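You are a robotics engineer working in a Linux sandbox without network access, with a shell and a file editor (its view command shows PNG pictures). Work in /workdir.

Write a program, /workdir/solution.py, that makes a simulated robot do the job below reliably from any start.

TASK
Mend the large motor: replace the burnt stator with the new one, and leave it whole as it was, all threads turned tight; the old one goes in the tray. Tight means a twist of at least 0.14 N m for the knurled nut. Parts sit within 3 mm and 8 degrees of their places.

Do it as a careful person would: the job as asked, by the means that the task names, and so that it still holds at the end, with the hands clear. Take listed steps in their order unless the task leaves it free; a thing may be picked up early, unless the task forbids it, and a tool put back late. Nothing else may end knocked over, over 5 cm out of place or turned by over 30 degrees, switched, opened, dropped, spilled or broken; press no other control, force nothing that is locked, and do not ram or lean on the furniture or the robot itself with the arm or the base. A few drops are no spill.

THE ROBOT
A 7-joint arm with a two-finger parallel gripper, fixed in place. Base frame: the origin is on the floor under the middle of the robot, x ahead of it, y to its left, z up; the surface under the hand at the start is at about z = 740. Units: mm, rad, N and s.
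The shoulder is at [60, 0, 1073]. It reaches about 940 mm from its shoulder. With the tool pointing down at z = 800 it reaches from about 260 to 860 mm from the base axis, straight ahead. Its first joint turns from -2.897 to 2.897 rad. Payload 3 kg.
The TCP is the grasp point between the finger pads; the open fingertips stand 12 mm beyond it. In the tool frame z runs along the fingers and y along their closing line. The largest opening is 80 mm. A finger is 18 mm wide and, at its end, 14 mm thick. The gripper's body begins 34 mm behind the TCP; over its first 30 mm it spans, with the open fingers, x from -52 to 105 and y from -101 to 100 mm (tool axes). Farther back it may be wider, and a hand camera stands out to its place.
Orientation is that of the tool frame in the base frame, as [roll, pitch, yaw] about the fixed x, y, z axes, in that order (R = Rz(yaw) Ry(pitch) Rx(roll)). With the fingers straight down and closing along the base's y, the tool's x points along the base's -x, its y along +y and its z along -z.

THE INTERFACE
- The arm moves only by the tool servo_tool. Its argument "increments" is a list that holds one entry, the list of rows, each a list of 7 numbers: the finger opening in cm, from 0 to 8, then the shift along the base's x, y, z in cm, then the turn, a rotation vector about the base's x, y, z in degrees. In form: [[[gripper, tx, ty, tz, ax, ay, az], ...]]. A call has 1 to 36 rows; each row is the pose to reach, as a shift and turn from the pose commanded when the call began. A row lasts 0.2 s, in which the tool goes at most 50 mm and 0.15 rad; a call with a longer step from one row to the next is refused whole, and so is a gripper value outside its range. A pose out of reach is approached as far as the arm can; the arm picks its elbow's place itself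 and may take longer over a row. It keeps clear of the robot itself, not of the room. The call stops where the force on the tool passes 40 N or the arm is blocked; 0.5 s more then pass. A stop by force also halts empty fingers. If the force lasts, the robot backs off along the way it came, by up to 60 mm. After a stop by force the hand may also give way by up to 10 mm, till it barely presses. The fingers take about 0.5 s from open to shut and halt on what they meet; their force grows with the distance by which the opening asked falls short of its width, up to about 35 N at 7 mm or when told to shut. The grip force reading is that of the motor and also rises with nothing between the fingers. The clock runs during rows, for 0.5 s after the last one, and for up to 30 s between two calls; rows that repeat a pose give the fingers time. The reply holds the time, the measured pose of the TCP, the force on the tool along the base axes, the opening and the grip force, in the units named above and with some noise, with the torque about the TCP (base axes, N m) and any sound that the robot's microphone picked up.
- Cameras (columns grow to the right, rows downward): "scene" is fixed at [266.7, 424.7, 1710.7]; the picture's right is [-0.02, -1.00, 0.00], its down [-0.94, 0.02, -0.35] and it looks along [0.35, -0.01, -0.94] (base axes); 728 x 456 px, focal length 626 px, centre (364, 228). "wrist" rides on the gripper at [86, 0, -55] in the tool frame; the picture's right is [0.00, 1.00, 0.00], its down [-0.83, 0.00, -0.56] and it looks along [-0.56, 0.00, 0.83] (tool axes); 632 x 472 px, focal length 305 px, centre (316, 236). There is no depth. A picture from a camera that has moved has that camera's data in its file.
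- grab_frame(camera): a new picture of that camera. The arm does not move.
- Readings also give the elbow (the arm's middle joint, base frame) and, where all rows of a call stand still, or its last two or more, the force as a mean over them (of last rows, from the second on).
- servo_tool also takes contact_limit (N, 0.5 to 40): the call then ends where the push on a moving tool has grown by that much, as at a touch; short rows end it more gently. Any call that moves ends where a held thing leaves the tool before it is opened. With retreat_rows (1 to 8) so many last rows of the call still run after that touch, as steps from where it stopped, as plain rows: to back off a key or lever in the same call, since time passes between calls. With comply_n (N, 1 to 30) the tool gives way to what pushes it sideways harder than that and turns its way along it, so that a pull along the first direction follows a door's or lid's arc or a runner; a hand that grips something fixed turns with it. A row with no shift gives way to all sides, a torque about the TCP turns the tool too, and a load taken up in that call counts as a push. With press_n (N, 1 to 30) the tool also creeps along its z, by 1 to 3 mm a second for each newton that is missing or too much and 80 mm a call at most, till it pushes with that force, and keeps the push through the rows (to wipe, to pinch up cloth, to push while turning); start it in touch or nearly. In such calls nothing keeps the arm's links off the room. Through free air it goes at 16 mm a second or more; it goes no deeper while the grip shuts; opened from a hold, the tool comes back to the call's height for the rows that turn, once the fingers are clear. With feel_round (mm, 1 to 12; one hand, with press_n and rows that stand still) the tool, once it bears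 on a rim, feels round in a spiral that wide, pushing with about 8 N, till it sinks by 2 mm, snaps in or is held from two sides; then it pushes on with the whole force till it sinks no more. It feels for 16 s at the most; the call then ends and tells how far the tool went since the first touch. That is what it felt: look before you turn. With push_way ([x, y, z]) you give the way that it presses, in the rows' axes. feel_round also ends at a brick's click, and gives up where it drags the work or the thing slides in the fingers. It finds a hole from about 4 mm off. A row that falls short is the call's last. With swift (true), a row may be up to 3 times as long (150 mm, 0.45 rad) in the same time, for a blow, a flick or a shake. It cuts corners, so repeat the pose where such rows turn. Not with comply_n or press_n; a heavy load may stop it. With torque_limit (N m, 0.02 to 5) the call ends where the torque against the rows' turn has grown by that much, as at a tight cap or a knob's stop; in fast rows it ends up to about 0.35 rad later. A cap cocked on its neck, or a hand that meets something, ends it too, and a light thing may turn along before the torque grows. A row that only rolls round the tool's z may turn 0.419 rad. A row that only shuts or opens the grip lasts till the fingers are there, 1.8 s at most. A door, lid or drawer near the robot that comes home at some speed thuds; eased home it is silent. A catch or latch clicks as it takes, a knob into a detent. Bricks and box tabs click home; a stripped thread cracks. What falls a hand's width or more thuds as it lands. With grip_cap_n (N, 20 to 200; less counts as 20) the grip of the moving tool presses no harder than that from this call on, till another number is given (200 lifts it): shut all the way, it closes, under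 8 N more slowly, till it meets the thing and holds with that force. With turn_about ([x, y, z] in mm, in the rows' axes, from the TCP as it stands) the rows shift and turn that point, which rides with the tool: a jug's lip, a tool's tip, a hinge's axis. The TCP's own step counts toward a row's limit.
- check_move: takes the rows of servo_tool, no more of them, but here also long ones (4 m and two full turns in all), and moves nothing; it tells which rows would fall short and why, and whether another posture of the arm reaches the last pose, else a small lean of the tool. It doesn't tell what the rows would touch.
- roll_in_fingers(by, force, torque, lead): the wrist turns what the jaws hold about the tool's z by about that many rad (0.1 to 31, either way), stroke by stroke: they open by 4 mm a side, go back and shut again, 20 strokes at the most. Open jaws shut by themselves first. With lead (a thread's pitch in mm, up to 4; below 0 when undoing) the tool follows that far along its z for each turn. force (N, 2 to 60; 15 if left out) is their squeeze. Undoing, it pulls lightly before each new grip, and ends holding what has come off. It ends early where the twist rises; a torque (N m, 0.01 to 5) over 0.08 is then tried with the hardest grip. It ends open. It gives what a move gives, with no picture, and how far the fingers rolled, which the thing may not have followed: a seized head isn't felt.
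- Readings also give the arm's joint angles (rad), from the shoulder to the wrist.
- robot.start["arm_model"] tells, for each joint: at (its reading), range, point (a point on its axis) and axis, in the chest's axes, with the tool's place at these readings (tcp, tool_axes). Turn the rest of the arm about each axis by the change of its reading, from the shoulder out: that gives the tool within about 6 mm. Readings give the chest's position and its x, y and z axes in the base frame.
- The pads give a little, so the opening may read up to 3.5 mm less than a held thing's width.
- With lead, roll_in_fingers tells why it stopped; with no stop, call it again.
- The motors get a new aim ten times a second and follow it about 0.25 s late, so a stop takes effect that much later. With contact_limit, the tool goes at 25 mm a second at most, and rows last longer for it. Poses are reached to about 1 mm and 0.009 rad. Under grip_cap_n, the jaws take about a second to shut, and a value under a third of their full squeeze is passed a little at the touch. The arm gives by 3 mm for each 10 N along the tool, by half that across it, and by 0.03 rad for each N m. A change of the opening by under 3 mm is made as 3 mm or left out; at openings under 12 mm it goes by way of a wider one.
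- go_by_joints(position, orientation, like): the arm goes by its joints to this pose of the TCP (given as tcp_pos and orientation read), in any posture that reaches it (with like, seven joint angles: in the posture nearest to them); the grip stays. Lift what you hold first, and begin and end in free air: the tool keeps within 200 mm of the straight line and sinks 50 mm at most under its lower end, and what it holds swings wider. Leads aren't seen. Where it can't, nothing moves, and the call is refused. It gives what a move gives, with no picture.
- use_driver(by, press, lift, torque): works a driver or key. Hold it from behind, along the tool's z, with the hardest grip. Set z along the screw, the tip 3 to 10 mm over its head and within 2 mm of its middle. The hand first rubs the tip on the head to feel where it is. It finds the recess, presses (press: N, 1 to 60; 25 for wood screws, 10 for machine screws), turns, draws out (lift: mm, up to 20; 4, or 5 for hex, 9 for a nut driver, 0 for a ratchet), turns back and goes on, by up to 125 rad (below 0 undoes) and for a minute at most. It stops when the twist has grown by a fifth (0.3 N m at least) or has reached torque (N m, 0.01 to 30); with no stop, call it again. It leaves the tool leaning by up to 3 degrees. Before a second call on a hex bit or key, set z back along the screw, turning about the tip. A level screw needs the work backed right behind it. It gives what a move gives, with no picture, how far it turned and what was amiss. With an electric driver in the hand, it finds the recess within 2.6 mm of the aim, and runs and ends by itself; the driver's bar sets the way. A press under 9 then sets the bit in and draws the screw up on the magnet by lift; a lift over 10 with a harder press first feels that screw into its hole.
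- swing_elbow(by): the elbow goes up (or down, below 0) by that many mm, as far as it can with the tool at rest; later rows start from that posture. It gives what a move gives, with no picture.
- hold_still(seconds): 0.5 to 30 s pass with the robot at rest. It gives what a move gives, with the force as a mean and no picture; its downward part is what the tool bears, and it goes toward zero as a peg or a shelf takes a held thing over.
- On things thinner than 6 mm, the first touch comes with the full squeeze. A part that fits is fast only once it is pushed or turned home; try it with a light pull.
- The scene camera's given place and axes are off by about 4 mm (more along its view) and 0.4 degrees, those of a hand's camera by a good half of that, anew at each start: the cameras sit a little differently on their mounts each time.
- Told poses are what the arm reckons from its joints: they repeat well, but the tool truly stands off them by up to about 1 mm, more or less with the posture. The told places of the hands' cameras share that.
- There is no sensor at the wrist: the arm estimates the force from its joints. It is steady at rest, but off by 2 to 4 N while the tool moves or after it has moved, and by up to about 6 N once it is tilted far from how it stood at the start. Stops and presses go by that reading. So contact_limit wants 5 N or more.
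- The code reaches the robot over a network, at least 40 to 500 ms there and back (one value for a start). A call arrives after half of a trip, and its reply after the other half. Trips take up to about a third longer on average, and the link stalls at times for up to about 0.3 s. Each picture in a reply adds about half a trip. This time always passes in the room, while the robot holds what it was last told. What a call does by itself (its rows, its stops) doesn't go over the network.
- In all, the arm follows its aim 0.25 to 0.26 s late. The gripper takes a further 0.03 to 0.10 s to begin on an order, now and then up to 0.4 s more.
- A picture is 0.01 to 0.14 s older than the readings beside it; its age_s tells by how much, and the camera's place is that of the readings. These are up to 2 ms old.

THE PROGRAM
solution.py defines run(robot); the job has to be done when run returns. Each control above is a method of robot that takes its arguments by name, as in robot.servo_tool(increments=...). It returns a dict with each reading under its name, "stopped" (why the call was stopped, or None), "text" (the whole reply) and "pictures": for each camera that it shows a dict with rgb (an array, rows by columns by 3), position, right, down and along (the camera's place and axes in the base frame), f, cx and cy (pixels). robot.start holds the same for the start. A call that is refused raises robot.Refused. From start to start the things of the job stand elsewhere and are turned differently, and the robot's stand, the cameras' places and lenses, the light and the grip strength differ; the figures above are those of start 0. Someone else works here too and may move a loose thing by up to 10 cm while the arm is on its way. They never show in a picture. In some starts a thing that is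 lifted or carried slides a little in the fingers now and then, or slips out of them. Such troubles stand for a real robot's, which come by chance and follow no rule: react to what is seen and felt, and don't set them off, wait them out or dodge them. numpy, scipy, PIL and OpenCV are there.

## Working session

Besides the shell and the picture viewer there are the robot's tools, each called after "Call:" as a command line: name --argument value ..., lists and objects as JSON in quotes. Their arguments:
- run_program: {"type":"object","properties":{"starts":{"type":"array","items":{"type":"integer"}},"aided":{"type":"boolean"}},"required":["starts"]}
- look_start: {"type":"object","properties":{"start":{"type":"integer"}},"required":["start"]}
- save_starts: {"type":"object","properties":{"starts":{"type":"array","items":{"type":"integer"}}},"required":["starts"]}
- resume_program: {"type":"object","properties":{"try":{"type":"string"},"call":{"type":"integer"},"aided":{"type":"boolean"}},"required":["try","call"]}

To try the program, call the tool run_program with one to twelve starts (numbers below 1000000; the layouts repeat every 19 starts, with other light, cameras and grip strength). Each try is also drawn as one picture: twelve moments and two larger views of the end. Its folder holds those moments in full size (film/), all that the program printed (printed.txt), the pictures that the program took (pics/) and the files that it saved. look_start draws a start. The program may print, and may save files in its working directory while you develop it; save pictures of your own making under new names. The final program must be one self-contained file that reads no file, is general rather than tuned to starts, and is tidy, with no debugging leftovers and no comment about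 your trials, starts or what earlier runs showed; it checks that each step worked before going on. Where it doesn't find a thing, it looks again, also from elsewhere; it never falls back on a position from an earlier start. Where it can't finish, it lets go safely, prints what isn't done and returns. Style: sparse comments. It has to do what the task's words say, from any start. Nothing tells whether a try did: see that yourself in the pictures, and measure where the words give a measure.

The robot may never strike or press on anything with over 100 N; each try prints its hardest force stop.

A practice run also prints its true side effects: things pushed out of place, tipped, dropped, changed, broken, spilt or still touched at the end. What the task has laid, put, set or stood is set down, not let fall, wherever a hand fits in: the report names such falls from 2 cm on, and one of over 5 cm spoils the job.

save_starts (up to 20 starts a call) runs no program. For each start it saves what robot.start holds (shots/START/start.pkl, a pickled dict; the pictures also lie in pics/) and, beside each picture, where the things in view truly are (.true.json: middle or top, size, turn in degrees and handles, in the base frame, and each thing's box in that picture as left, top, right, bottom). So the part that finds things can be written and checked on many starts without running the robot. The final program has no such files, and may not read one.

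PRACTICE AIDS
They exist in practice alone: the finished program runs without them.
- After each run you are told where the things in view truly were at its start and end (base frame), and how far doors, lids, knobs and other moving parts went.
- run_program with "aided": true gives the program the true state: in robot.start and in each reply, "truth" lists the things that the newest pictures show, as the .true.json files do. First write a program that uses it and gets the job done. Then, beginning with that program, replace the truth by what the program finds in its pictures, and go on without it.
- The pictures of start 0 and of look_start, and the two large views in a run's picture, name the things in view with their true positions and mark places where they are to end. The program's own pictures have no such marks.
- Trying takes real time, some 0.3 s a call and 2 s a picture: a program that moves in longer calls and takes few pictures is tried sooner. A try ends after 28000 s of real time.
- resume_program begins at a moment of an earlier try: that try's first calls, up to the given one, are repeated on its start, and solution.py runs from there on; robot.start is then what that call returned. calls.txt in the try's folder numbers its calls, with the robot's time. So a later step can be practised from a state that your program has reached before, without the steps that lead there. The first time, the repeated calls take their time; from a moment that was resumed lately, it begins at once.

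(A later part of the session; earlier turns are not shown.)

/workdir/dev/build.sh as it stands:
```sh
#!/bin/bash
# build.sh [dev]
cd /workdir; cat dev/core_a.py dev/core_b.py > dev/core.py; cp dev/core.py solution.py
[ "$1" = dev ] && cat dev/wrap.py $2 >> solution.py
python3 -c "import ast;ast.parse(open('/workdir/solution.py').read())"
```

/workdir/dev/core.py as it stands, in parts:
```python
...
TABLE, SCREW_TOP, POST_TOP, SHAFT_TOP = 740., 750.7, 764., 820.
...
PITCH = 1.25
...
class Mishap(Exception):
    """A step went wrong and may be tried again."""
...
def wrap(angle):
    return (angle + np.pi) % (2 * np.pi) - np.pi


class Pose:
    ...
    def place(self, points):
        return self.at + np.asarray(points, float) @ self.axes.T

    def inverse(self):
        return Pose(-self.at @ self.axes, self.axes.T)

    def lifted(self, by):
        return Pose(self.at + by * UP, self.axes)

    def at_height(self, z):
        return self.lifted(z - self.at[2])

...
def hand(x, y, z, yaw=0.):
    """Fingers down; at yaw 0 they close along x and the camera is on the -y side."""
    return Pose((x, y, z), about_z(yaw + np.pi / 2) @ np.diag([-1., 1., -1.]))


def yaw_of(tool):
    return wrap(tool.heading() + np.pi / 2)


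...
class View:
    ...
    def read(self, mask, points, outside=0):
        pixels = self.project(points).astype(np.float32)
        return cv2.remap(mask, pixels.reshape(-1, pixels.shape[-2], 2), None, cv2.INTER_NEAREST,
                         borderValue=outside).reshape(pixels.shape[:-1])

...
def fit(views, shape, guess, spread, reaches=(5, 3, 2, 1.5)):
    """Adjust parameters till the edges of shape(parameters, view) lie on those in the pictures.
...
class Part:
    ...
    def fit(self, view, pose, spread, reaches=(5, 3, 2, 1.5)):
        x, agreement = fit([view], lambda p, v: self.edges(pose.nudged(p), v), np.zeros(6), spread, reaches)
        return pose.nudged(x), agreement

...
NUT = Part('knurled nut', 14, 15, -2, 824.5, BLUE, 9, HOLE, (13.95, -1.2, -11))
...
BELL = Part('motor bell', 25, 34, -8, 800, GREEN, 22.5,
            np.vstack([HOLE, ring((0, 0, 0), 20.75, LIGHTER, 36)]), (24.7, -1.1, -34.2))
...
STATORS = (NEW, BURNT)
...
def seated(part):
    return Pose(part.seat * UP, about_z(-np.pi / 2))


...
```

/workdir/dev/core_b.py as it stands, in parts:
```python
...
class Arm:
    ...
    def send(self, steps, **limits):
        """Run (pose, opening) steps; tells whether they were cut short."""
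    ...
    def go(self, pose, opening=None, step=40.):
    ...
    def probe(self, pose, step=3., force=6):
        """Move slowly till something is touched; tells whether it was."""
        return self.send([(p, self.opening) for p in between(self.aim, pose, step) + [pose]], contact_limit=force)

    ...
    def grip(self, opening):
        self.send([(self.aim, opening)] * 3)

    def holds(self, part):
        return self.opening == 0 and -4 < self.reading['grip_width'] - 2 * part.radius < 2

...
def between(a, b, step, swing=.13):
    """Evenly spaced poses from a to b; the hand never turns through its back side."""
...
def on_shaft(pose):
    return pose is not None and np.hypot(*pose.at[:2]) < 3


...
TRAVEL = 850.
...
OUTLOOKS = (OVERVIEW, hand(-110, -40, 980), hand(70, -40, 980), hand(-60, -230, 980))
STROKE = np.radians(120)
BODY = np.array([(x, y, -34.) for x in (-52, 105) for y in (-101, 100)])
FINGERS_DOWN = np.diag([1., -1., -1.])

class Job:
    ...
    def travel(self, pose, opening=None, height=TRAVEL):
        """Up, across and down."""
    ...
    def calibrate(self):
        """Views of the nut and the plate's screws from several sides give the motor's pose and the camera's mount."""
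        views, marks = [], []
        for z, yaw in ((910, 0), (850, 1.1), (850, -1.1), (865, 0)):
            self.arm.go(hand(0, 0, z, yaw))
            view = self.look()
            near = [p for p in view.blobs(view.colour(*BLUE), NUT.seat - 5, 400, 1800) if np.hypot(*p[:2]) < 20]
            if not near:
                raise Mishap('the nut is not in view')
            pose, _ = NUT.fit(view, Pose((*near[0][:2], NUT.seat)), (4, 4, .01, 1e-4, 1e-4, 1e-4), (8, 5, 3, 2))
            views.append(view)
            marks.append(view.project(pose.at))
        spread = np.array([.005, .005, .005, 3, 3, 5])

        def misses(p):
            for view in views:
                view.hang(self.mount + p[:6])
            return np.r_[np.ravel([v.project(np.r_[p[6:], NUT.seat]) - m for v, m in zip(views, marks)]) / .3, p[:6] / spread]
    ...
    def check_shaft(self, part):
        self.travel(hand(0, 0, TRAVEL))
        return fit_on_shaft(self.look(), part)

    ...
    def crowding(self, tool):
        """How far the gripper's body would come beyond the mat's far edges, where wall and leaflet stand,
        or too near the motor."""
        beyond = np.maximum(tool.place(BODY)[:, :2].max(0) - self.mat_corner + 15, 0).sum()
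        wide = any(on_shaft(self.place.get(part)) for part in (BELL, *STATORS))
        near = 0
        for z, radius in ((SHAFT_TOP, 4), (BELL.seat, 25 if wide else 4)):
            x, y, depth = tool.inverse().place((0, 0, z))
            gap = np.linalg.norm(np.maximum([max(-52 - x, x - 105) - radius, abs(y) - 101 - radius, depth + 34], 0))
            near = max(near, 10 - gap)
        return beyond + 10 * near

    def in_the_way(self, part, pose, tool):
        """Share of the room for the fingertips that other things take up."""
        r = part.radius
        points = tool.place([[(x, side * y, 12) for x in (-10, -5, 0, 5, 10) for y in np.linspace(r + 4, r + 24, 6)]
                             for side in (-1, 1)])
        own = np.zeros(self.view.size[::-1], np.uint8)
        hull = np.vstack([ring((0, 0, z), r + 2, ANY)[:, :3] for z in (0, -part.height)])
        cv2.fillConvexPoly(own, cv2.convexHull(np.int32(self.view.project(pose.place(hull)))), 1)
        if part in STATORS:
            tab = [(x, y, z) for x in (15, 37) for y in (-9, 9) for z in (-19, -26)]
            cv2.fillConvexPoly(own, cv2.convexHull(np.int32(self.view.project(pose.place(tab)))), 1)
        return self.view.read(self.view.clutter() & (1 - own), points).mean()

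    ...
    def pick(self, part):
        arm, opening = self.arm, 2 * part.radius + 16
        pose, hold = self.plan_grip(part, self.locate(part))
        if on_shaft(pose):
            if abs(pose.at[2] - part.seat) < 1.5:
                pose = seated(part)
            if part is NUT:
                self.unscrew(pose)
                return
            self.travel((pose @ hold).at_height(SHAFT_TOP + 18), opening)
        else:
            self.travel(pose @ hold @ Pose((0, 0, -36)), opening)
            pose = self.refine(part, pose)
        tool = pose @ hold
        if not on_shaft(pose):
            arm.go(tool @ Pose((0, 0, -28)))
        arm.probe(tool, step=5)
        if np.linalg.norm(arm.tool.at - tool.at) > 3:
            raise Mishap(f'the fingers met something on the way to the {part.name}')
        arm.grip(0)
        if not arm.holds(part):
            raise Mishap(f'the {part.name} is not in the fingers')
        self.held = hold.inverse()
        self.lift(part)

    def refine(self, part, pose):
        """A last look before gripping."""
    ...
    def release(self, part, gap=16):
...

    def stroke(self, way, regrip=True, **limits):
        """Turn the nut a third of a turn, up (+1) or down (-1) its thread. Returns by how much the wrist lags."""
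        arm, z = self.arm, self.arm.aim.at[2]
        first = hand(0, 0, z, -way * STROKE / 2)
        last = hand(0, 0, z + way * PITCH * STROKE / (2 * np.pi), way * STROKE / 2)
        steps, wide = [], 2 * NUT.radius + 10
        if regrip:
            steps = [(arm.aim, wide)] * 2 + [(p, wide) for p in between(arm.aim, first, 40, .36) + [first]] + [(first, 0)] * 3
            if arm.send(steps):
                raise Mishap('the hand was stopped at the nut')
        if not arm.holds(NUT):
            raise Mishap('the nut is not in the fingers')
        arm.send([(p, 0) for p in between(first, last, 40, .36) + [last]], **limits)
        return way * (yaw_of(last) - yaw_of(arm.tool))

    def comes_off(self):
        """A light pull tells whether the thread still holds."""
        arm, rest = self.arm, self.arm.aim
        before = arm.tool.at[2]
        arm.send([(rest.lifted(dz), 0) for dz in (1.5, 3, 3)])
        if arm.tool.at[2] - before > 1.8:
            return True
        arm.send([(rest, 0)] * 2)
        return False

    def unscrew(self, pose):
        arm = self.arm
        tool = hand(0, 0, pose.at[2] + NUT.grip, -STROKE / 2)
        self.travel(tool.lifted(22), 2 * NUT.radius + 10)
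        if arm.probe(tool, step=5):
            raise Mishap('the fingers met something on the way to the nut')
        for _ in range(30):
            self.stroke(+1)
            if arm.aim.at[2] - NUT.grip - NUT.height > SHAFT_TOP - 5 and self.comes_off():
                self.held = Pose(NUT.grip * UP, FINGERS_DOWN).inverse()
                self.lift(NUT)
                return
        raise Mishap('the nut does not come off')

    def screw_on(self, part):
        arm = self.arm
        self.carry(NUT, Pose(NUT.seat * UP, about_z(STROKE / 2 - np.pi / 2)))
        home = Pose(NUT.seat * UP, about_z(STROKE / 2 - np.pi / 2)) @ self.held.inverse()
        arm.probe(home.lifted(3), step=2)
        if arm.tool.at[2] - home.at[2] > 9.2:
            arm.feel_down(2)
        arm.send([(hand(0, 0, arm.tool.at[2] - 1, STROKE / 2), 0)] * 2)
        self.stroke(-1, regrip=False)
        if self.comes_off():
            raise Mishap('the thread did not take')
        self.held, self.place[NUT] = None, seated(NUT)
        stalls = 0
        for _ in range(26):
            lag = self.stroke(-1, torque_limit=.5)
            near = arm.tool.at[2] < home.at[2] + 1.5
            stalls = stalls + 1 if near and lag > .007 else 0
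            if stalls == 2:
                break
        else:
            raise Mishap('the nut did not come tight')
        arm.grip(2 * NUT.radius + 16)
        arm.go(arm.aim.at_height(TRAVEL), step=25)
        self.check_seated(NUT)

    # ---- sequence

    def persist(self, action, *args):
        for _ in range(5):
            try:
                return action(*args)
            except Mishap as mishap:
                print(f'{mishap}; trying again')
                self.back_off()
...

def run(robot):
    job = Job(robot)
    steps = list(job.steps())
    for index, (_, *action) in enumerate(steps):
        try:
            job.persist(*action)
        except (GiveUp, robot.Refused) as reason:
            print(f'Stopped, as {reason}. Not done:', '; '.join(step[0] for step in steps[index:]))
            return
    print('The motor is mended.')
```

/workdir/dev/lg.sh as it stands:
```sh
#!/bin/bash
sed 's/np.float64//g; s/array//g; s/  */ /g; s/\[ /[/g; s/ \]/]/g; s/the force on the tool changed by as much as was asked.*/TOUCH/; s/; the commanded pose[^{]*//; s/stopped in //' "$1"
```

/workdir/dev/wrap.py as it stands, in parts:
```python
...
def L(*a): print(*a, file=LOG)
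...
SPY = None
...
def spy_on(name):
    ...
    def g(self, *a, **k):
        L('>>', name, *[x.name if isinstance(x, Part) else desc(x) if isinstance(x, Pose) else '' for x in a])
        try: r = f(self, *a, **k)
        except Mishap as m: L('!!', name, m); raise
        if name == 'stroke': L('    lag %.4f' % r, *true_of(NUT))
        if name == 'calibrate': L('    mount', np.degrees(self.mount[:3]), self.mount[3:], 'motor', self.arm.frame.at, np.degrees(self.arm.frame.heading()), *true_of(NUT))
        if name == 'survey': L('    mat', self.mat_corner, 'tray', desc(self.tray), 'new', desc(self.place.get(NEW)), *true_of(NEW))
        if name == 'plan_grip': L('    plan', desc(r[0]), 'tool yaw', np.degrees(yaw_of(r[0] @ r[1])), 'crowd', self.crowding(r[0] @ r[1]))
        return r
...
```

View /tmp/a.png

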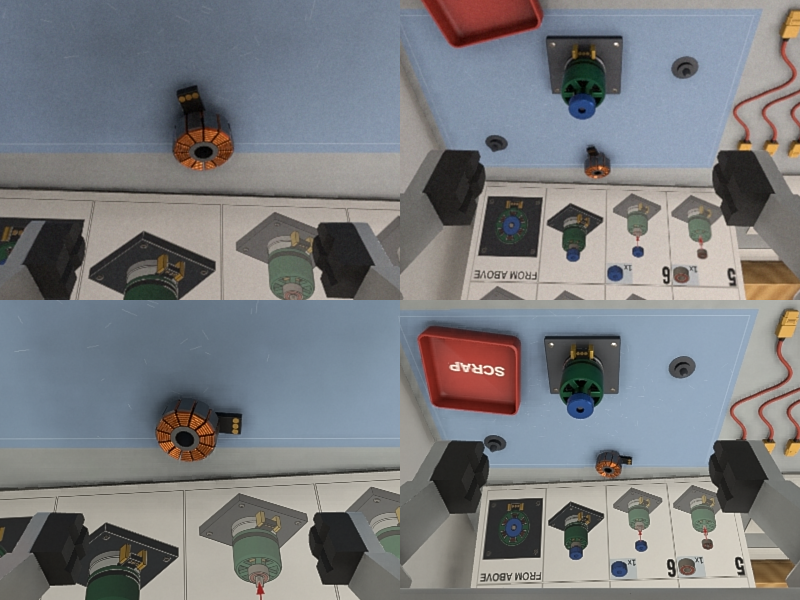

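```bash
cd /workdir; dev/lg.sh runs/014_start6/log.txt | grep -B2 -A0 "swing" | cut -c1-150; dev/lg.sh runs/014_start6/log.txt | grep -A14 "pick new stator" | cut -c1-150
python3 - <<'EOF'
import re
s=open('dev/core_b.py').read()
def rep(a,b):
    global s
    assert s.count(a)==1,(s.count(a),a); s=s.replace(a,b)
rep("""BODY = np.array([(x, y, -34.) for x in (-52, 105) for y in (-101, 100)])
""","""# The gripper's body as boxes in the tool frame: least x, most x, half width in y, distance behind the TCP.
BODY = np.array([(-20, 20, 101, 34), (-32, 32, 75, 44), (-52, 105, 34, 42)])
""")
a=s.index("        beyond = np.maximum(tool.place(BODY)"); b=s.index("    def in_the_way")
s=s[:a]+"""        corners = [(x, y, -back) for *xs, half, back in BODY for x in xs for y in (-half, half)]
        beyond = np.maximum(tool.place(corners)[:, :2].max(0) - self.mat_corner - 5, 0).sum()
        wide = any(on_shaft(self.place.get(part)) for part in (BELL, *STATORS))
        least, most, half, back = BODY.T
        near = 0
        for z, radius in ((SHAFT_TOP, 4), (BELL.seat, BELL.radius if wide else 4)):
            x, y, depth = tool.inverse().place((0, 0, z))
            gaps = [np.maximum(least - x, x - most) - radius, abs(y) - half - radius, depth + back]
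            near = max(near, 10 - np.max(gaps, 0).min())
        return beyond + 10 * near

"""+s[b:]
rep("""            pose, _ = NUT.fit(view, Pose((*near[0][:2], NUT.seat)), (4, 4, .01, 1e-4, 1e-4, 1e-4), (8, 5, 3, 2))""",
"""            pose, _ = NUT.fit(view, Pose((*near[0][:2], NUT.seat)), (4, 4, 4, 1e-4, 1e-4, 1e-4), (8, 5, 3, 2))""")
rep("""            self.travel(pose @ hold @ Pose((0, 0, -36)), opening)
            pose = self.refine(part, pose)
        tool = pose @ hold
        if not on_shaft(pose):
            arm.go(tool @ Pose((0, 0, -28)))
""","""            hover = pose @ hold @ Pose((0, 0, -36))
            self.travel(hover.at_height(TRAVEL), opening)
            if self.crowding(pose @ hold) <= 0:
                arm.go(hover)
            elif arm.probe(hover, step=5):
                raise Mishap(f'the hand met something over the {part.name}')
            pose = self.refine(part, pose)
        tool = pose @ hold
""")
a=s.index("    def stroke(self"); b=s.index("    def comes_off")
s=s[:a]+'''    def stroke(self, way, swing=.36, regrip=True, **limits):
        """Turn the nut a third of a turn, up (+1) or down (-1) its thread. Returns how far the hand turned."""
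        arm, z = self.arm, self.arm.aim.at[2]
        first, last = hand(0, 0, z, -way * STROKE / 2), hand(0, 0, z + way * LEAD, way * STROKE / 2)
        if regrip:
            back = [arm.aim] * 2 + between(arm.aim, first, 40, .36) + [first]
            if arm.send([(p, 2 * NUT.radius + 10) for p in back] + [(first, 0)] * 3):
                raise Mishap('the hand was stopped at the nut')
        if not arm.holds(NUT):
            raise Mishap('the nut is not in the fingers')
        arm.send([(p, 0) for p in between(first, last, 40, swing) + [last]], **limits)
        return way * (yaw_of(arm.tool) - yaw_of(first))

    def straddle_nut(self, pose, way):
        tool = hand(0, 0, pose.at[2] + NUT.grip, -way * STROKE / 2)
        self.travel(tool.at_height(TRAVEL), 2 * NUT.radius + 10)
        if self.arm.probe(tool, step=5):
            raise Mishap('the fingers met something on the way to the nut')

'''+s[b:]
rep("STROKE = np.radians(120)\n","STROKE, LEAD = 2 * np.pi / 3, PITCH / 3\n")
rep("""        tool = hand(0, 0, pose.at[2] + NUT.grip, -STROKE / 2)
        self.travel(tool.lifted(22), 2 * NUT.radius + 10)
        if arm.probe(tool, step=5):
            raise Mishap('the fingers met something on the way to the nut')
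""","""        self.straddle_nut(pose, +1)
""")
a=s.index("        self.held, self.place[NUT] = None, seated(NUT)"); b=s.index("    # ---- sequence")
s=s[:a]+'''        self.release(NUT)
        tight = False
        for _ in range(4):
            pose = self.check_shaft(NUT)
            if pose is None:
                raise Mishap('the nut is not on the shaft')
            if tight and pose.at[2] < NUT.seat + .7:
                return
            tight = self.run_down(pose)
        raise Mishap('the nut did not come tight on its seat')

    def run_down(self, pose):
        """Turn briskly till near the seat, then slowly; tight is when a fresh grip meets the twist at once."""
        self.straddle_nut(pose, -1)
        for _ in range(int((pose.at[2] - NUT.seat) / LEAD) - 1):
            self.stroke(-1)
        tight = any(self.stroke(-1, swing=.08, torque_limit=twist) < .15 for twist in (.4,) * 5 + (.25,) * 2)
        self.arm.grip(2 * NUT.radius + 16)
        self.arm.go(self.arm.aim.at_height(TRAVEL), step=25)
        return tight

'''+s[b:]
open('dev/core_b.py','w').write(s)
s=open('dev/wrap.py').read()
rep("L('    lag %.4f' % r","L('    turned %.3f' % r")
rep("def run(robot):\n    global SPY","def run(robot):\n    global SPY")
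open('dev/wrap.py','w').write(s)
EOF
dev/build.sh dev; cat > dev/sm.sh <<'EOF'
#!/bin/bash
# summary of runs: mishaps, stops, worst elbow
for d in "$@"; do echo "== $d $(tail -n 2 $d/printed.txt | tr '\n' ' ' | cut -c1-200) maxelb $(grep -o 'elb [-0-9]*' $d/log.txt | sort -k2 -n | tail -1)"; dev/lg.sh $d/log.txt | grep '^!!\|Error\|row [0-9]*: [^T]\|ound\b\|heard' | grep -v "torque grew\|out of reach, appro.*row 1'\|>> " | cut -c1-230 | head -${N:-12}; done
EOF
chmod +x dev/sm.sh
```

```text
>> survey
13 19.7 servo [-19.6 -130.5 999.8] yaw -0.1 tilt 0.1 F [-1.3 1.1 -1.5] Tz 0.07 w 79.9 elb -44 
14 20.6 swing {'by': 300} [-19.7 -130.4 999.6] yaw 0.0 tilt 0.1 F [-1.3 0.9 -1.4] Tz 0.07 w 79.9 elb -43 {'out of reach, approached as far as the arm 
>> pick new stator
>> locate new stator
125 247.4 servo [-154. -44.5 875.4] yaw 0.2 tilt 0.3 F [0.6 1.8 1.1] Tz -0.06 w 49.2 elb -36 
126 pic v018 wrist
 fit new stator [-155.6 -17.65 763.39] hd 87.3 tilt 10.0 moved [-0. 0.1 -0.] agree 0.98 shows 1.00 true c [-153.9 -7.7 752.] yaw 177 tilt 10
>> plan_grip new stator (([-155.6 , -17.65, 763.39]), 'hd 87.3 tilt 10.0')
 plan (([-155.6 , -17.65, 763.39]), 'hd 87.3 tilt 10.0') tool yaw 116.95990290943011 crowd 0.0
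127 251.8 servo [-155.6 -24.4 849.8] yaw 117.0 tilt 9.9 F [-2.5 0.2 1.7] Tz -0.17 w 57.1 elb 18 
128 253.0 servo [-156.1 -24.6 802.1] yaw 116.9 tilt 9.9 F [-3.2 3.8 -1.7] Tz -0.06 w 57.1 elb 16 
129 pic v019 wrist
 fit new stator [-155.52 -17.83 763.55] hd 87.3 tilt 9.8 moved [0.1 -0.2 0.2] agree 0.97 shows 0.88 true c [-153.9 -7.7 752.] yaw 177 tilt 10
130 254.3 servo [-155.3 -23.3 794.3] yaw 116.9 tilt 9.8 F [-2.2 2.3 -0.4] Tz 0.1 w 57.1 elb 17 
131 256.3 servo {'conta': 6} [-155.7 -18.5 766.8] yaw 116.9 tilt 9.8 F [-2.6 2.5 2.] Tz -0.01 w 57.1 elb 15 
132 257.8 servo [-155.6 -18.5 767.] yaw 116.9 tilt 9.8 F [-3.4 2.1 1.4] Tz 0.0 w 40.3 elb 15 
133 259.4 servo [-156.1 -18.3 857.7] yaw 116.9 tilt 9.7 F [-2.9 1.9 -2.] Tz -0.1 w 40.3 elb 21 
```

Call:
run_program --starts '[1,2,3,4,5,7,8,9]' --aided true

```text
start 1: the program ran to its end; ended at 924 s after 422 calls; force stops 0; side effects: none; picture: runs/017_start1/film.png
truly, at the start (base frame, mm): new stator middle [134.0, 744.0, 752.0], turned 147.0 degrees; motor bell middle [163.0, 672.0, 783.0], turned 0.0 degrees; knurled nut middle [163.0, 672.0, 817.0], turned 0.0 degrees; burnt stator middle [163.0, 665.0, 771.0], turned 0.0 degrees; scrap top [263.0, 606.0, 744.0], turned -2.0 degrees; tray middle [263.0, 606.0, 752.0], turned -2.0 degrees
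truly, at the end (base frame, mm): new stator middle [163.0, 665.0, 771.0], turned 0.0 degrees; spacer sleeve middle [163.0, 672.0, 790.0], turned 0.0 degrees; motor bell middle [163.0, 672.0, 783.0], turned 0.0 degrees; ball bearing middle [164.0, 672.0, 804.0], turned 0.0 degrees; knurled nut middle [163.0, 672.0, 817.0], turned 14.0 degrees; burnt stator middle [264.0, 600.0, 756.0], turned 0.0 degrees; scrap top [263.0, 606.0, 744.0], turned -2.0 degrees; tray middle [263.0, 606.0, 752.0], turned -2.0 degrees; yellow plug middle [-72.0, 616.0, 745.0], turned 0.0 degrees; yellow plug middle [-112.0, 616.0, 745.0], turned 0.0 degrees; charging lead middle [-72.0, 719.0, 743.0]; yellow plug middle [-152.0, 616.0, 745.0], turned 0.0 degrees; charging lead middle [-112.0, 719.0, 743.0]; charging lead middle [-152.0, 719.0, 743.0]; yellow plug middle [-72.0, 822.0, 745.0], turned 0.0 degrees
the nut did not come tight on its seat; trying again
The motor is mended.
clock 923.6

start 2: the program ran to its end; ended at 932 s after 417 calls; force stops 0; side effects: none; picture: runs/017_start2/film.png
truly, at the start (base frame, mm): new stator middle [515.0, 344.0, 752.0], turned 79.0 degrees; motor bell middle [626.0, 395.0, 783.0], turned -45.0 degrees; ball bearing middle [626.0, 395.0, 804.0], turned -45.0 degrees; knurled nut middle [626.0, 395.0, 817.0], turned -45.0 degrees; burnt stator middle [621.0, 390.0, 771.0], turned -45.0 degrees; scrap top [693.0, 292.0, 744.0], turned -67.0 degrees; yellow plug middle [420.0, 522.0, 745.0], turned -45.0 degrees; yellow plug middle [392.0, 550.0, 745.0], turned -45.0 degrees; yellow plug middle [363.0, 578.0, 745.0], turned -45.0 degrees; charging lead middle [493.0, 595.0, 743.0]; charging lead middle [465.0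, 623.0, 743.0]; tray middle [693.0, 292.0, 752.0], turned -67.0 degrees; charging lead middle [436.0, 651.0, 743.0]
truly, at the end (base frame, mm): new stator middle [621.0, 390.0, 771.0], turned -45.0 degrees; spacer sleeve middle [626.0, 395.0, 790.0], turned -45.0 degrees; motor bell middle [626.0, 395.0, 783.0], turned -45.0 degrees; ball bearing middle [626.0, 395.0, 804.0], turned -45.0 degrees; knurled nut middle [626.0, 395.0, 817.0], turned -31.0 degrees; burnt stator middle [690.0, 285.0, 756.0], turned -15.0 degrees; scrap top [693.0, 292.0, 744.0], turned -67.0 degrees; tray middle [693.0, 292.0, 752.0], turned -67.0 degrees; yellow plug middle [420.0, 522.0, 745.0], turned -45.0 degrees; yellow plug middle [392.0, 550.0, 745.0], turned -45.0 degrees; charging lead middle [493.0, 595.0, 743.0]; yellow plug middle [363.0, 578.0, 745.0], turned -45.0 degrees; charging lead middle [465.0, 623.0, 743.0]; charging lead middle [436.0, 651.0, 743.0]; yellow plug middle [566.0, 668.0, 745.0], turned -45.0 degrees
the nut did not come tight on its seat; trying again
The motor is mended.
clock 931.4

start 3: the program ran to its end; ended at 483 s after 251 calls; force stops 0; side effects: none; picture: runs/017_start3/film.png
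truly, at the start (base frame, mm): new stator middle [544.0, 402.0, 752.0], turned -134.0 degrees; motor bell middle [661.0, 431.0, 783.0], turned -45.0 degrees; ball bearing middle [661.0, 431.0, 804.0], turned -45.0 degrees; knurled nut middle [661.0, 431.0, 817.0], turned -45.0 degrees; burnt stator middle [656.0, 426.0, 771.0], turned -45.0 degrees; scrap top [750.0, 323.0, 744.0], turned -71.0 degrees; yellow plug middle [427.0, 586.0, 745.0], turned -45.0 degrees; yellow plug middle [399.0, 614.0, 745.0], turned -45.0 degrees
truly, at the end (base frame, mm): new stator middle [656.0, 426.0, 771.0], turned -45.0 degrees; spacer sleeve middle [661.0, 431.0, 790.0], turned -45.0 degrees; motor bell middle [661.0, 431.0, 783.0], turned -48.0 degrees; ball bearing middle [661.0, 431.0, 804.0], turned -46.0 degrees; knurled nut middle [661.0, 431.0, 817.0], turned 59.0 degrees; burnt stator middle [744.0, 324.0, 756.0], turned -95.0 degrees; scrap top [750.0, 323.0, 744.0], turned -71.0 degrees; tray middle [750.0, 323.0, 752.0], turned -71.0 degrees; yellow plug middle [455.0, 557.0, 745.0], turned -45.0 degrees; yellow plug middle [427.0, 586.0, 745.0], turned -45.0 degrees; charging lead middle [528.0, 630.0, 743.0]; yellow plug middle [399.0, 614.0, 745.0], turned -45.0 degrees; charging lead middle [500.0, 658.0, 743.0]; charging lead middle [471.0, 687.0, 743.0]; yellow plug middle [601.0, 703.0, 745.0], turned -45.0 degrees
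The motor is mended.
clock 482.8

start 4: the program ran to its end; ended at 319 s after 168 calls; force stops 0; side effects: none; picture: runs/017_start4/film.png
truly, at the start (base frame, mm): new stator middle [201.0, 750.0, 752.0], turned 16.0 degrees; motor bell middle [213.0, 572.0, 783.0], turned 0.0 degrees; ball bearing middle [213.0, 572.0, 804.0], turned 0.0 degrees; knurled nut middle [213.0, 572.0, 817.0], turned 0.0 degrees; burnt stator middle [213.0, 565.0, 771.0], turned 0.0 degrees; scrap top [322.0, 469.0, 744.0], turned 15.0 degrees; tray middle [322.0, 469.0, 752.0], turned 15.0 degrees
truly, at the end (base frame, mm): new stator middle [201.0, 750.0, 752.0], turned 16.0 degrees; spacer sleeve middle [244.0, 392.0, 746.0], turned 0.0 degrees; motor bell middle [175.0, 400.0, 757.0], turned 0.0 degrees; ball bearing middle [135.0, 460.0, 744.0], turned 0.0 degrees; knurled nut middle [194.0, 471.0, 747.0], turned 46.0 degrees; burnt stator middle [323.0, 463.0, 756.0], turned 1.0 degrees; scrap top [322.0, 469.0, 744.0], turned 15.0 degrees; motor leaflet middle [188.0, 913.0, 873.0], turned -3.0 degrees; yellow plug middle [-22.0, 722.0, 745.0], turned 0.0 degrees; tray middle [322.0, 469.0, 752.0], turned 15.0 degrees
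the fingers met something on the way to the new stator; trying again
the fingers met something on the way to the new stator; trying again
the fingers met something on the way to the new stator; trying again
the fingers met something on the way to the new stator; trying again
the fingers met something on the way to the new stator; trying again
Stopped, as it went wrong five times. Not done: fit the new stator; fit the spacer sleeve; fit the motor bell; fit the ball bearing; screw the nut on tight; take the hand clear
clock 318.8

start 5: the program ran to its end; ended at 459 s after 252 calls; force stops 0; side effects: none; picture: runs/017_start5/film.png
truly, at the start (base frame, mm): new stator middle [853.0, -21.0, 752.0], turned -179.0 degrees; motor bell middle [672.0, -63.0, 783.0], turned -90.0 degrees; ball bearing middle [672.0, -63.0, 804.0], turned -90.0 degrees; knurled nut middle [672.0, -63.0, 817.0], turned -90.0 degrees; burnt stator middle [665.0, -63.0, 771.0], turned -90.0 degrees; scrap top [676.0, -197.0, 744.0], turned -99.0 degrees; yellow plug middle [616.0, 252.0, 745.0], turned -90.0 degrees; yellow plug middle [616.0, 212.0, 745.0], turned -90.0 degrees; yellow plug middle [616.0, 172.0, 745.0], turned -90.0 degrees
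truly, at the end (base frame, mm): new stator middle [665.0, -64.0, 771.0], turned -89.0 degrees; spacer sleeve middle [672.0, -63.0, 790.0], turned -90.0 degrees; motor bell middle [672.0, -63.0, 783.0], turned -90.0 degrees; ball bearing middle [672.0, -63.0, 804.0], turned -90.0 degrees; knurled nut middle [672.0, -63.0, 817.0], turned 15.0 degrees; burnt stator middle [673.0, -193.0, 756.0], turned -140.0 degrees; scrap top [676.0, -197.0, 744.0], turned -99.0 degrees; tray middle [676.0, -197.0, 752.0], turned -99.0 degrees; yellow plug middle [616.0, 172.0, 745.0], turned -90.0 degrees; yellow plug middle [616.0, 212.0, 745.0], turned -90.0 degrees; charging lead middle [719.0, 172.0, 743.0]; yellow plug middle [616.0, 252.0, 745.0], turned -90.0 degrees; charging lead middle [719.0, 212.0, 743.0]; charging lead middle [719.0, 252.0, 743.0]; yellow plug middle [822.0, 172.0, 745.0], turned -90.0 degrees
The motor is mended.
clock 458.8

start 7: the program ran to its end; ended at 490 s after 252 calls; force stops 0; side effects: none; picture: runs/017_start7/film.png
truly, at the start (base frame, mm): new stator middle [693.0, -9.0, 752.0], turned -45.0 degrees; motor bell middle [572.0, -163.0, 783.0], turned -90.0 degrees; ball bearing middle [572.0, -163.0, 804.0], turned -90.0 degrees; knurled nut middle [572.0, -163.0, 817.0], turned -90.0 degrees; burnt stator middle [565.0, -163.0, 771.0], turned -90.0 degrees; scrap top [616.0, -286.0, 744.0], turned -109.0 degrees; yellow plug middle [516.0, 72.0, 745.0], turned -90.0 degrees; yellow plug middle [516.0, 112.0, 745.0], turned -90.0 degrees; charging lead middle [619.0, 72.0, 743.0]; yellow plug middle [516.0, 152.0, 745.0], turned -90.0 degrees; charging lead middle [619.0, 112.0, 743.0]; charging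 lead middle [619.0, 152.0, 743.0]; yellow plug middle [722.0, 72.0, 745.0], turned -90.0 degrees; yellow plug middle [722.0, 112.0, 745.0], turned -90.0 degrees; yellow plug middle [722.0, 152.0, 745.0], turned -90.0 degrees
truly, at the end (base frame, mm): new stator middle [565.0, -164.0, 771.0], turned -90.0 degrees; spacer sleeve middle [572.0, -163.0, 790.0], turned -90.0 degrees; motor bell middle [573.0, -163.0, 783.0], turned -90.0 degrees; ball bearing middle [572.0, -163.0, 804.0], turned -90.0 degrees; knurled nut middle [572.0, -163.0, 817.0], turned 14.0 degrees; burnt stator middle [612.0, -284.0, 756.0], turned -120.0 degrees; scrap top [616.0, -286.0, 744.0], turned -109.0 degrees; tray middle [616.0, -286.0, 752.0], turned -109.0 degrees; yellow plug middle [516.0, 72.0, 745.0], turned -90.0 degrees; yellow plug middle [516.0, 112.0, 745.0], turned -90.0 degrees; charging lead middle [619.0, 72.0, 743.0]; yellow plug middle [516.0, 152.0, 745.0], turned -90.0 degrees; charging lead middle [619.0, 112.0, 743.0]; charging lead middle [619.0, 152.0, 743.0]; yellow plug middle [722.0, 72.0, 745.0], turned -90.0 degrees; motor leaflet middle [863.0, -131.0, 873.0], turned -91.0 degrees
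The motor is mended.
clock 489.9

start 8: the program ran to its end; ended at 600 s after 252 calls; force stops 0; side effects: none; picture: runs/017_start8/film.png
truly, at the start (base frame, mm): new stator middle [540.0, 275.0, 752.0], turned -73.0 degrees; motor bell middle [661.0, 431.0, 783.0], turned -45.0 degrees; ball bearing middle [661.0, 431.0, 804.0], turned -45.0 degrees; knurled nut middle [661.0, 431.0, 817.0], turned -45.0 degrees; burnt stator middle [656.0, 426.0, 771.0], turned -45.0 degrees; scrap top [750.0, 378.0, 744.0], turned -46.0 degrees
truly, at the end (base frame, mm): new stator middle [656.0, 426.0, 771.0], turned -45.0 degrees; spacer sleeve middle [661.0, 430.0, 790.0], turned -46.0 degrees; motor bell middle [662.0, 431.0, 783.0], turned -46.0 degrees; ball bearing middle [662.0, 431.0, 804.0], turned -45.0 degrees; knurled nut middle [661.0, 431.0, 817.0], turned -57.0 degrees; burnt stator middle [746.0, 375.0, 756.0], turned -65.0 degrees; scrap top [750.0, 378.0, 744.0], turned -46.0 degrees; tray middle [750.0, 378.0, 752.0], turned -46.0 degrees; yellow plug middle [455.0, 557.0, 745.0], turned -45.0 degrees; yellow plug middle [427.0, 586.0, 745.0], turned -45.0 degrees; charging lead middle [528.0, 630.0, 743.0]; yellow plug middle [399.0, 614.0, 745.0], turned -45.0 degrees; charging lead middle [500.0, 658.0, 743.0]; charging lead middle [471.0, 687.0, 743.0]; yellow plug middle [601.0, 703.0, 745.0], turned -45.0 degrees
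The motor is mended.
clock 600.2

start 9: the program ran to its end; ended at 583 s after 271 calls; force stops 1, the hardest at 51 N; side effects: none; picture: runs/017_start9/film.png
truly, at the start (base frame, mm): new stator middle [764.0, -114.0, 752.0], turned 155.0 degrees; motor bell middle [672.0, -163.0, 783.0], turned -90.0 degrees; ball bearing middle [672.0, -163.0, 804.0], turned -90.0 degrees; knurled nut middle [672.0, -163.0, 817.0], turned -90.0 degrees; burnt stator middle [665.0, -163.0, 771.0], turned -90.0 degrees; scrap top [652.0, -314.0, 744.0], turned -88.0 degrees; tray middle [652.0, -314.0, 752.0], turned -88.0 degrees; yellow plug middle [616.0, 72.0, 745.0], turned -90.0 degrees
truly, at the end (base frame, mm): new stator middle [664.0, -163.0, 771.0], turned -90.0 degrees; spacer sleeve middle [672.0, -163.0, 790.0], turned -90.0 degrees; motor bell middle [673.0, -163.0, 783.0], turned -93.0 degrees; ball bearing middle [672.0, -163.0, 804.0], turned -48.0 degrees; knurled nut middle [672.0, -163.0, 817.0], turned 103.0 degrees; burnt stator middle [650.0, -310.0, 756.0], turned -147.0 degrees; scrap top [652.0, -314.0, 744.0], turned -88.0 degrees; tray middle [652.0, -314.0, 752.0], turned -88.0 degrees; yellow plug middle [616.0, 72.0, 745.0], turned -90.0 degrees; yellow plug middle [616.0, 112.0, 745.0], turned -90.0 degrees; charging lead middle [719.0, 72.0, 743.0]; yellow plug middle [616.0, 152.0, 745.0], turned -90.0 degrees; charging lead middle [719.0, 112.0, 743.0]; charging lead middle [719.0, 152.0, 743.0]; yellow plug middle [822.0, 72.0, 745.0], turned -90.0 degrees
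the arm stopped on its way (stopped in row 3: the force on the tool passed its limit at 51 N (the readings are from after the stop); the commanded pose is now the measured one); trying again
the arm stopped on its way (stopped in row 4: the held thing left the tool; the commanded pose is now the measured one); trying again
The motor is mended.
clock 582.4
```

```bash
cd /workdir; ls; ls dev runs; wc -l dev/core_a.py dev/core_b.py dev/wrap.py; cat dev/build.sh dev/lg.sh dev/sm.sh
```

```text
dev
pics
runs
shots
solution.py
start0
dev:
build.sh
cal.pkl
cal.py
core.py
core_a.py
core_b.py
crop.py
dv.py
e1.py
e2.py
geo.py
lg.sh
lib0.py
mont.py
sm.sh
t1.py
t2.py
t3.py
t4.py
t5.py
vis.py
wrap.py

runs:
002_start0
003_start0
004_start0
005_start0
006_start0
007_start0
008_start0
009_start0
010_start0
011_start0
012_start1
012_start13
012_start16
012_start4
012_start5
012_start6
012_start9
013_start0
013_start13
013_start2
013_start3
013_start6
013_start9
014_start0
014_start6
015_start0
016_start0
017_start1
017_start2
017_start3
017_start4
017_start5
017_start7
017_start8
017_start9
  298 dev/core_a.py
  616 dev/core_b.py
   60 dev/wrap.py
  974 total
#!/bin/bash
# build.sh [dev]
cd /workdir; cat dev/core_a.py dev/core_b.py > dev/core.py; cp dev/core.py solution.py
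[ "$1" = dev ] && cat dev/wrap.py $2 >> solution.py
python3 -c "import ast;ast.parse(open('/workdir/solution.py').read())"
#!/bin/bash
sed 's/np.float64//g; s/array//g; s/  */ /g; s/\[ /[/g; s/ \]/]/g; s/the force on the tool changed by as much as was asked.*/TOUCH/; s/; the commanded pose[^{]*//; s/stopped in //' "$1"
#!/bin/bash
# summary of runs: mishaps, stops, worst elbow
for d in "$@"; do echo "== $d $(tail -n 2 $d/printed.txt | tr '\n' ' ' | cut -c1-200) maxelb $(grep -o 'elb [-0-9]*' $d/log.txt | sort -k2 -n | tail -1)"; dev/lg.sh $d/log.txt | grep '^!!\|Error\|row [0-9]*: [^T]\|ound\b\|heard' | grep -v "torque grew\|out of reach, appro.*row 1'\|>> " | cut -c1-230 | head -${N:-12}; done
```

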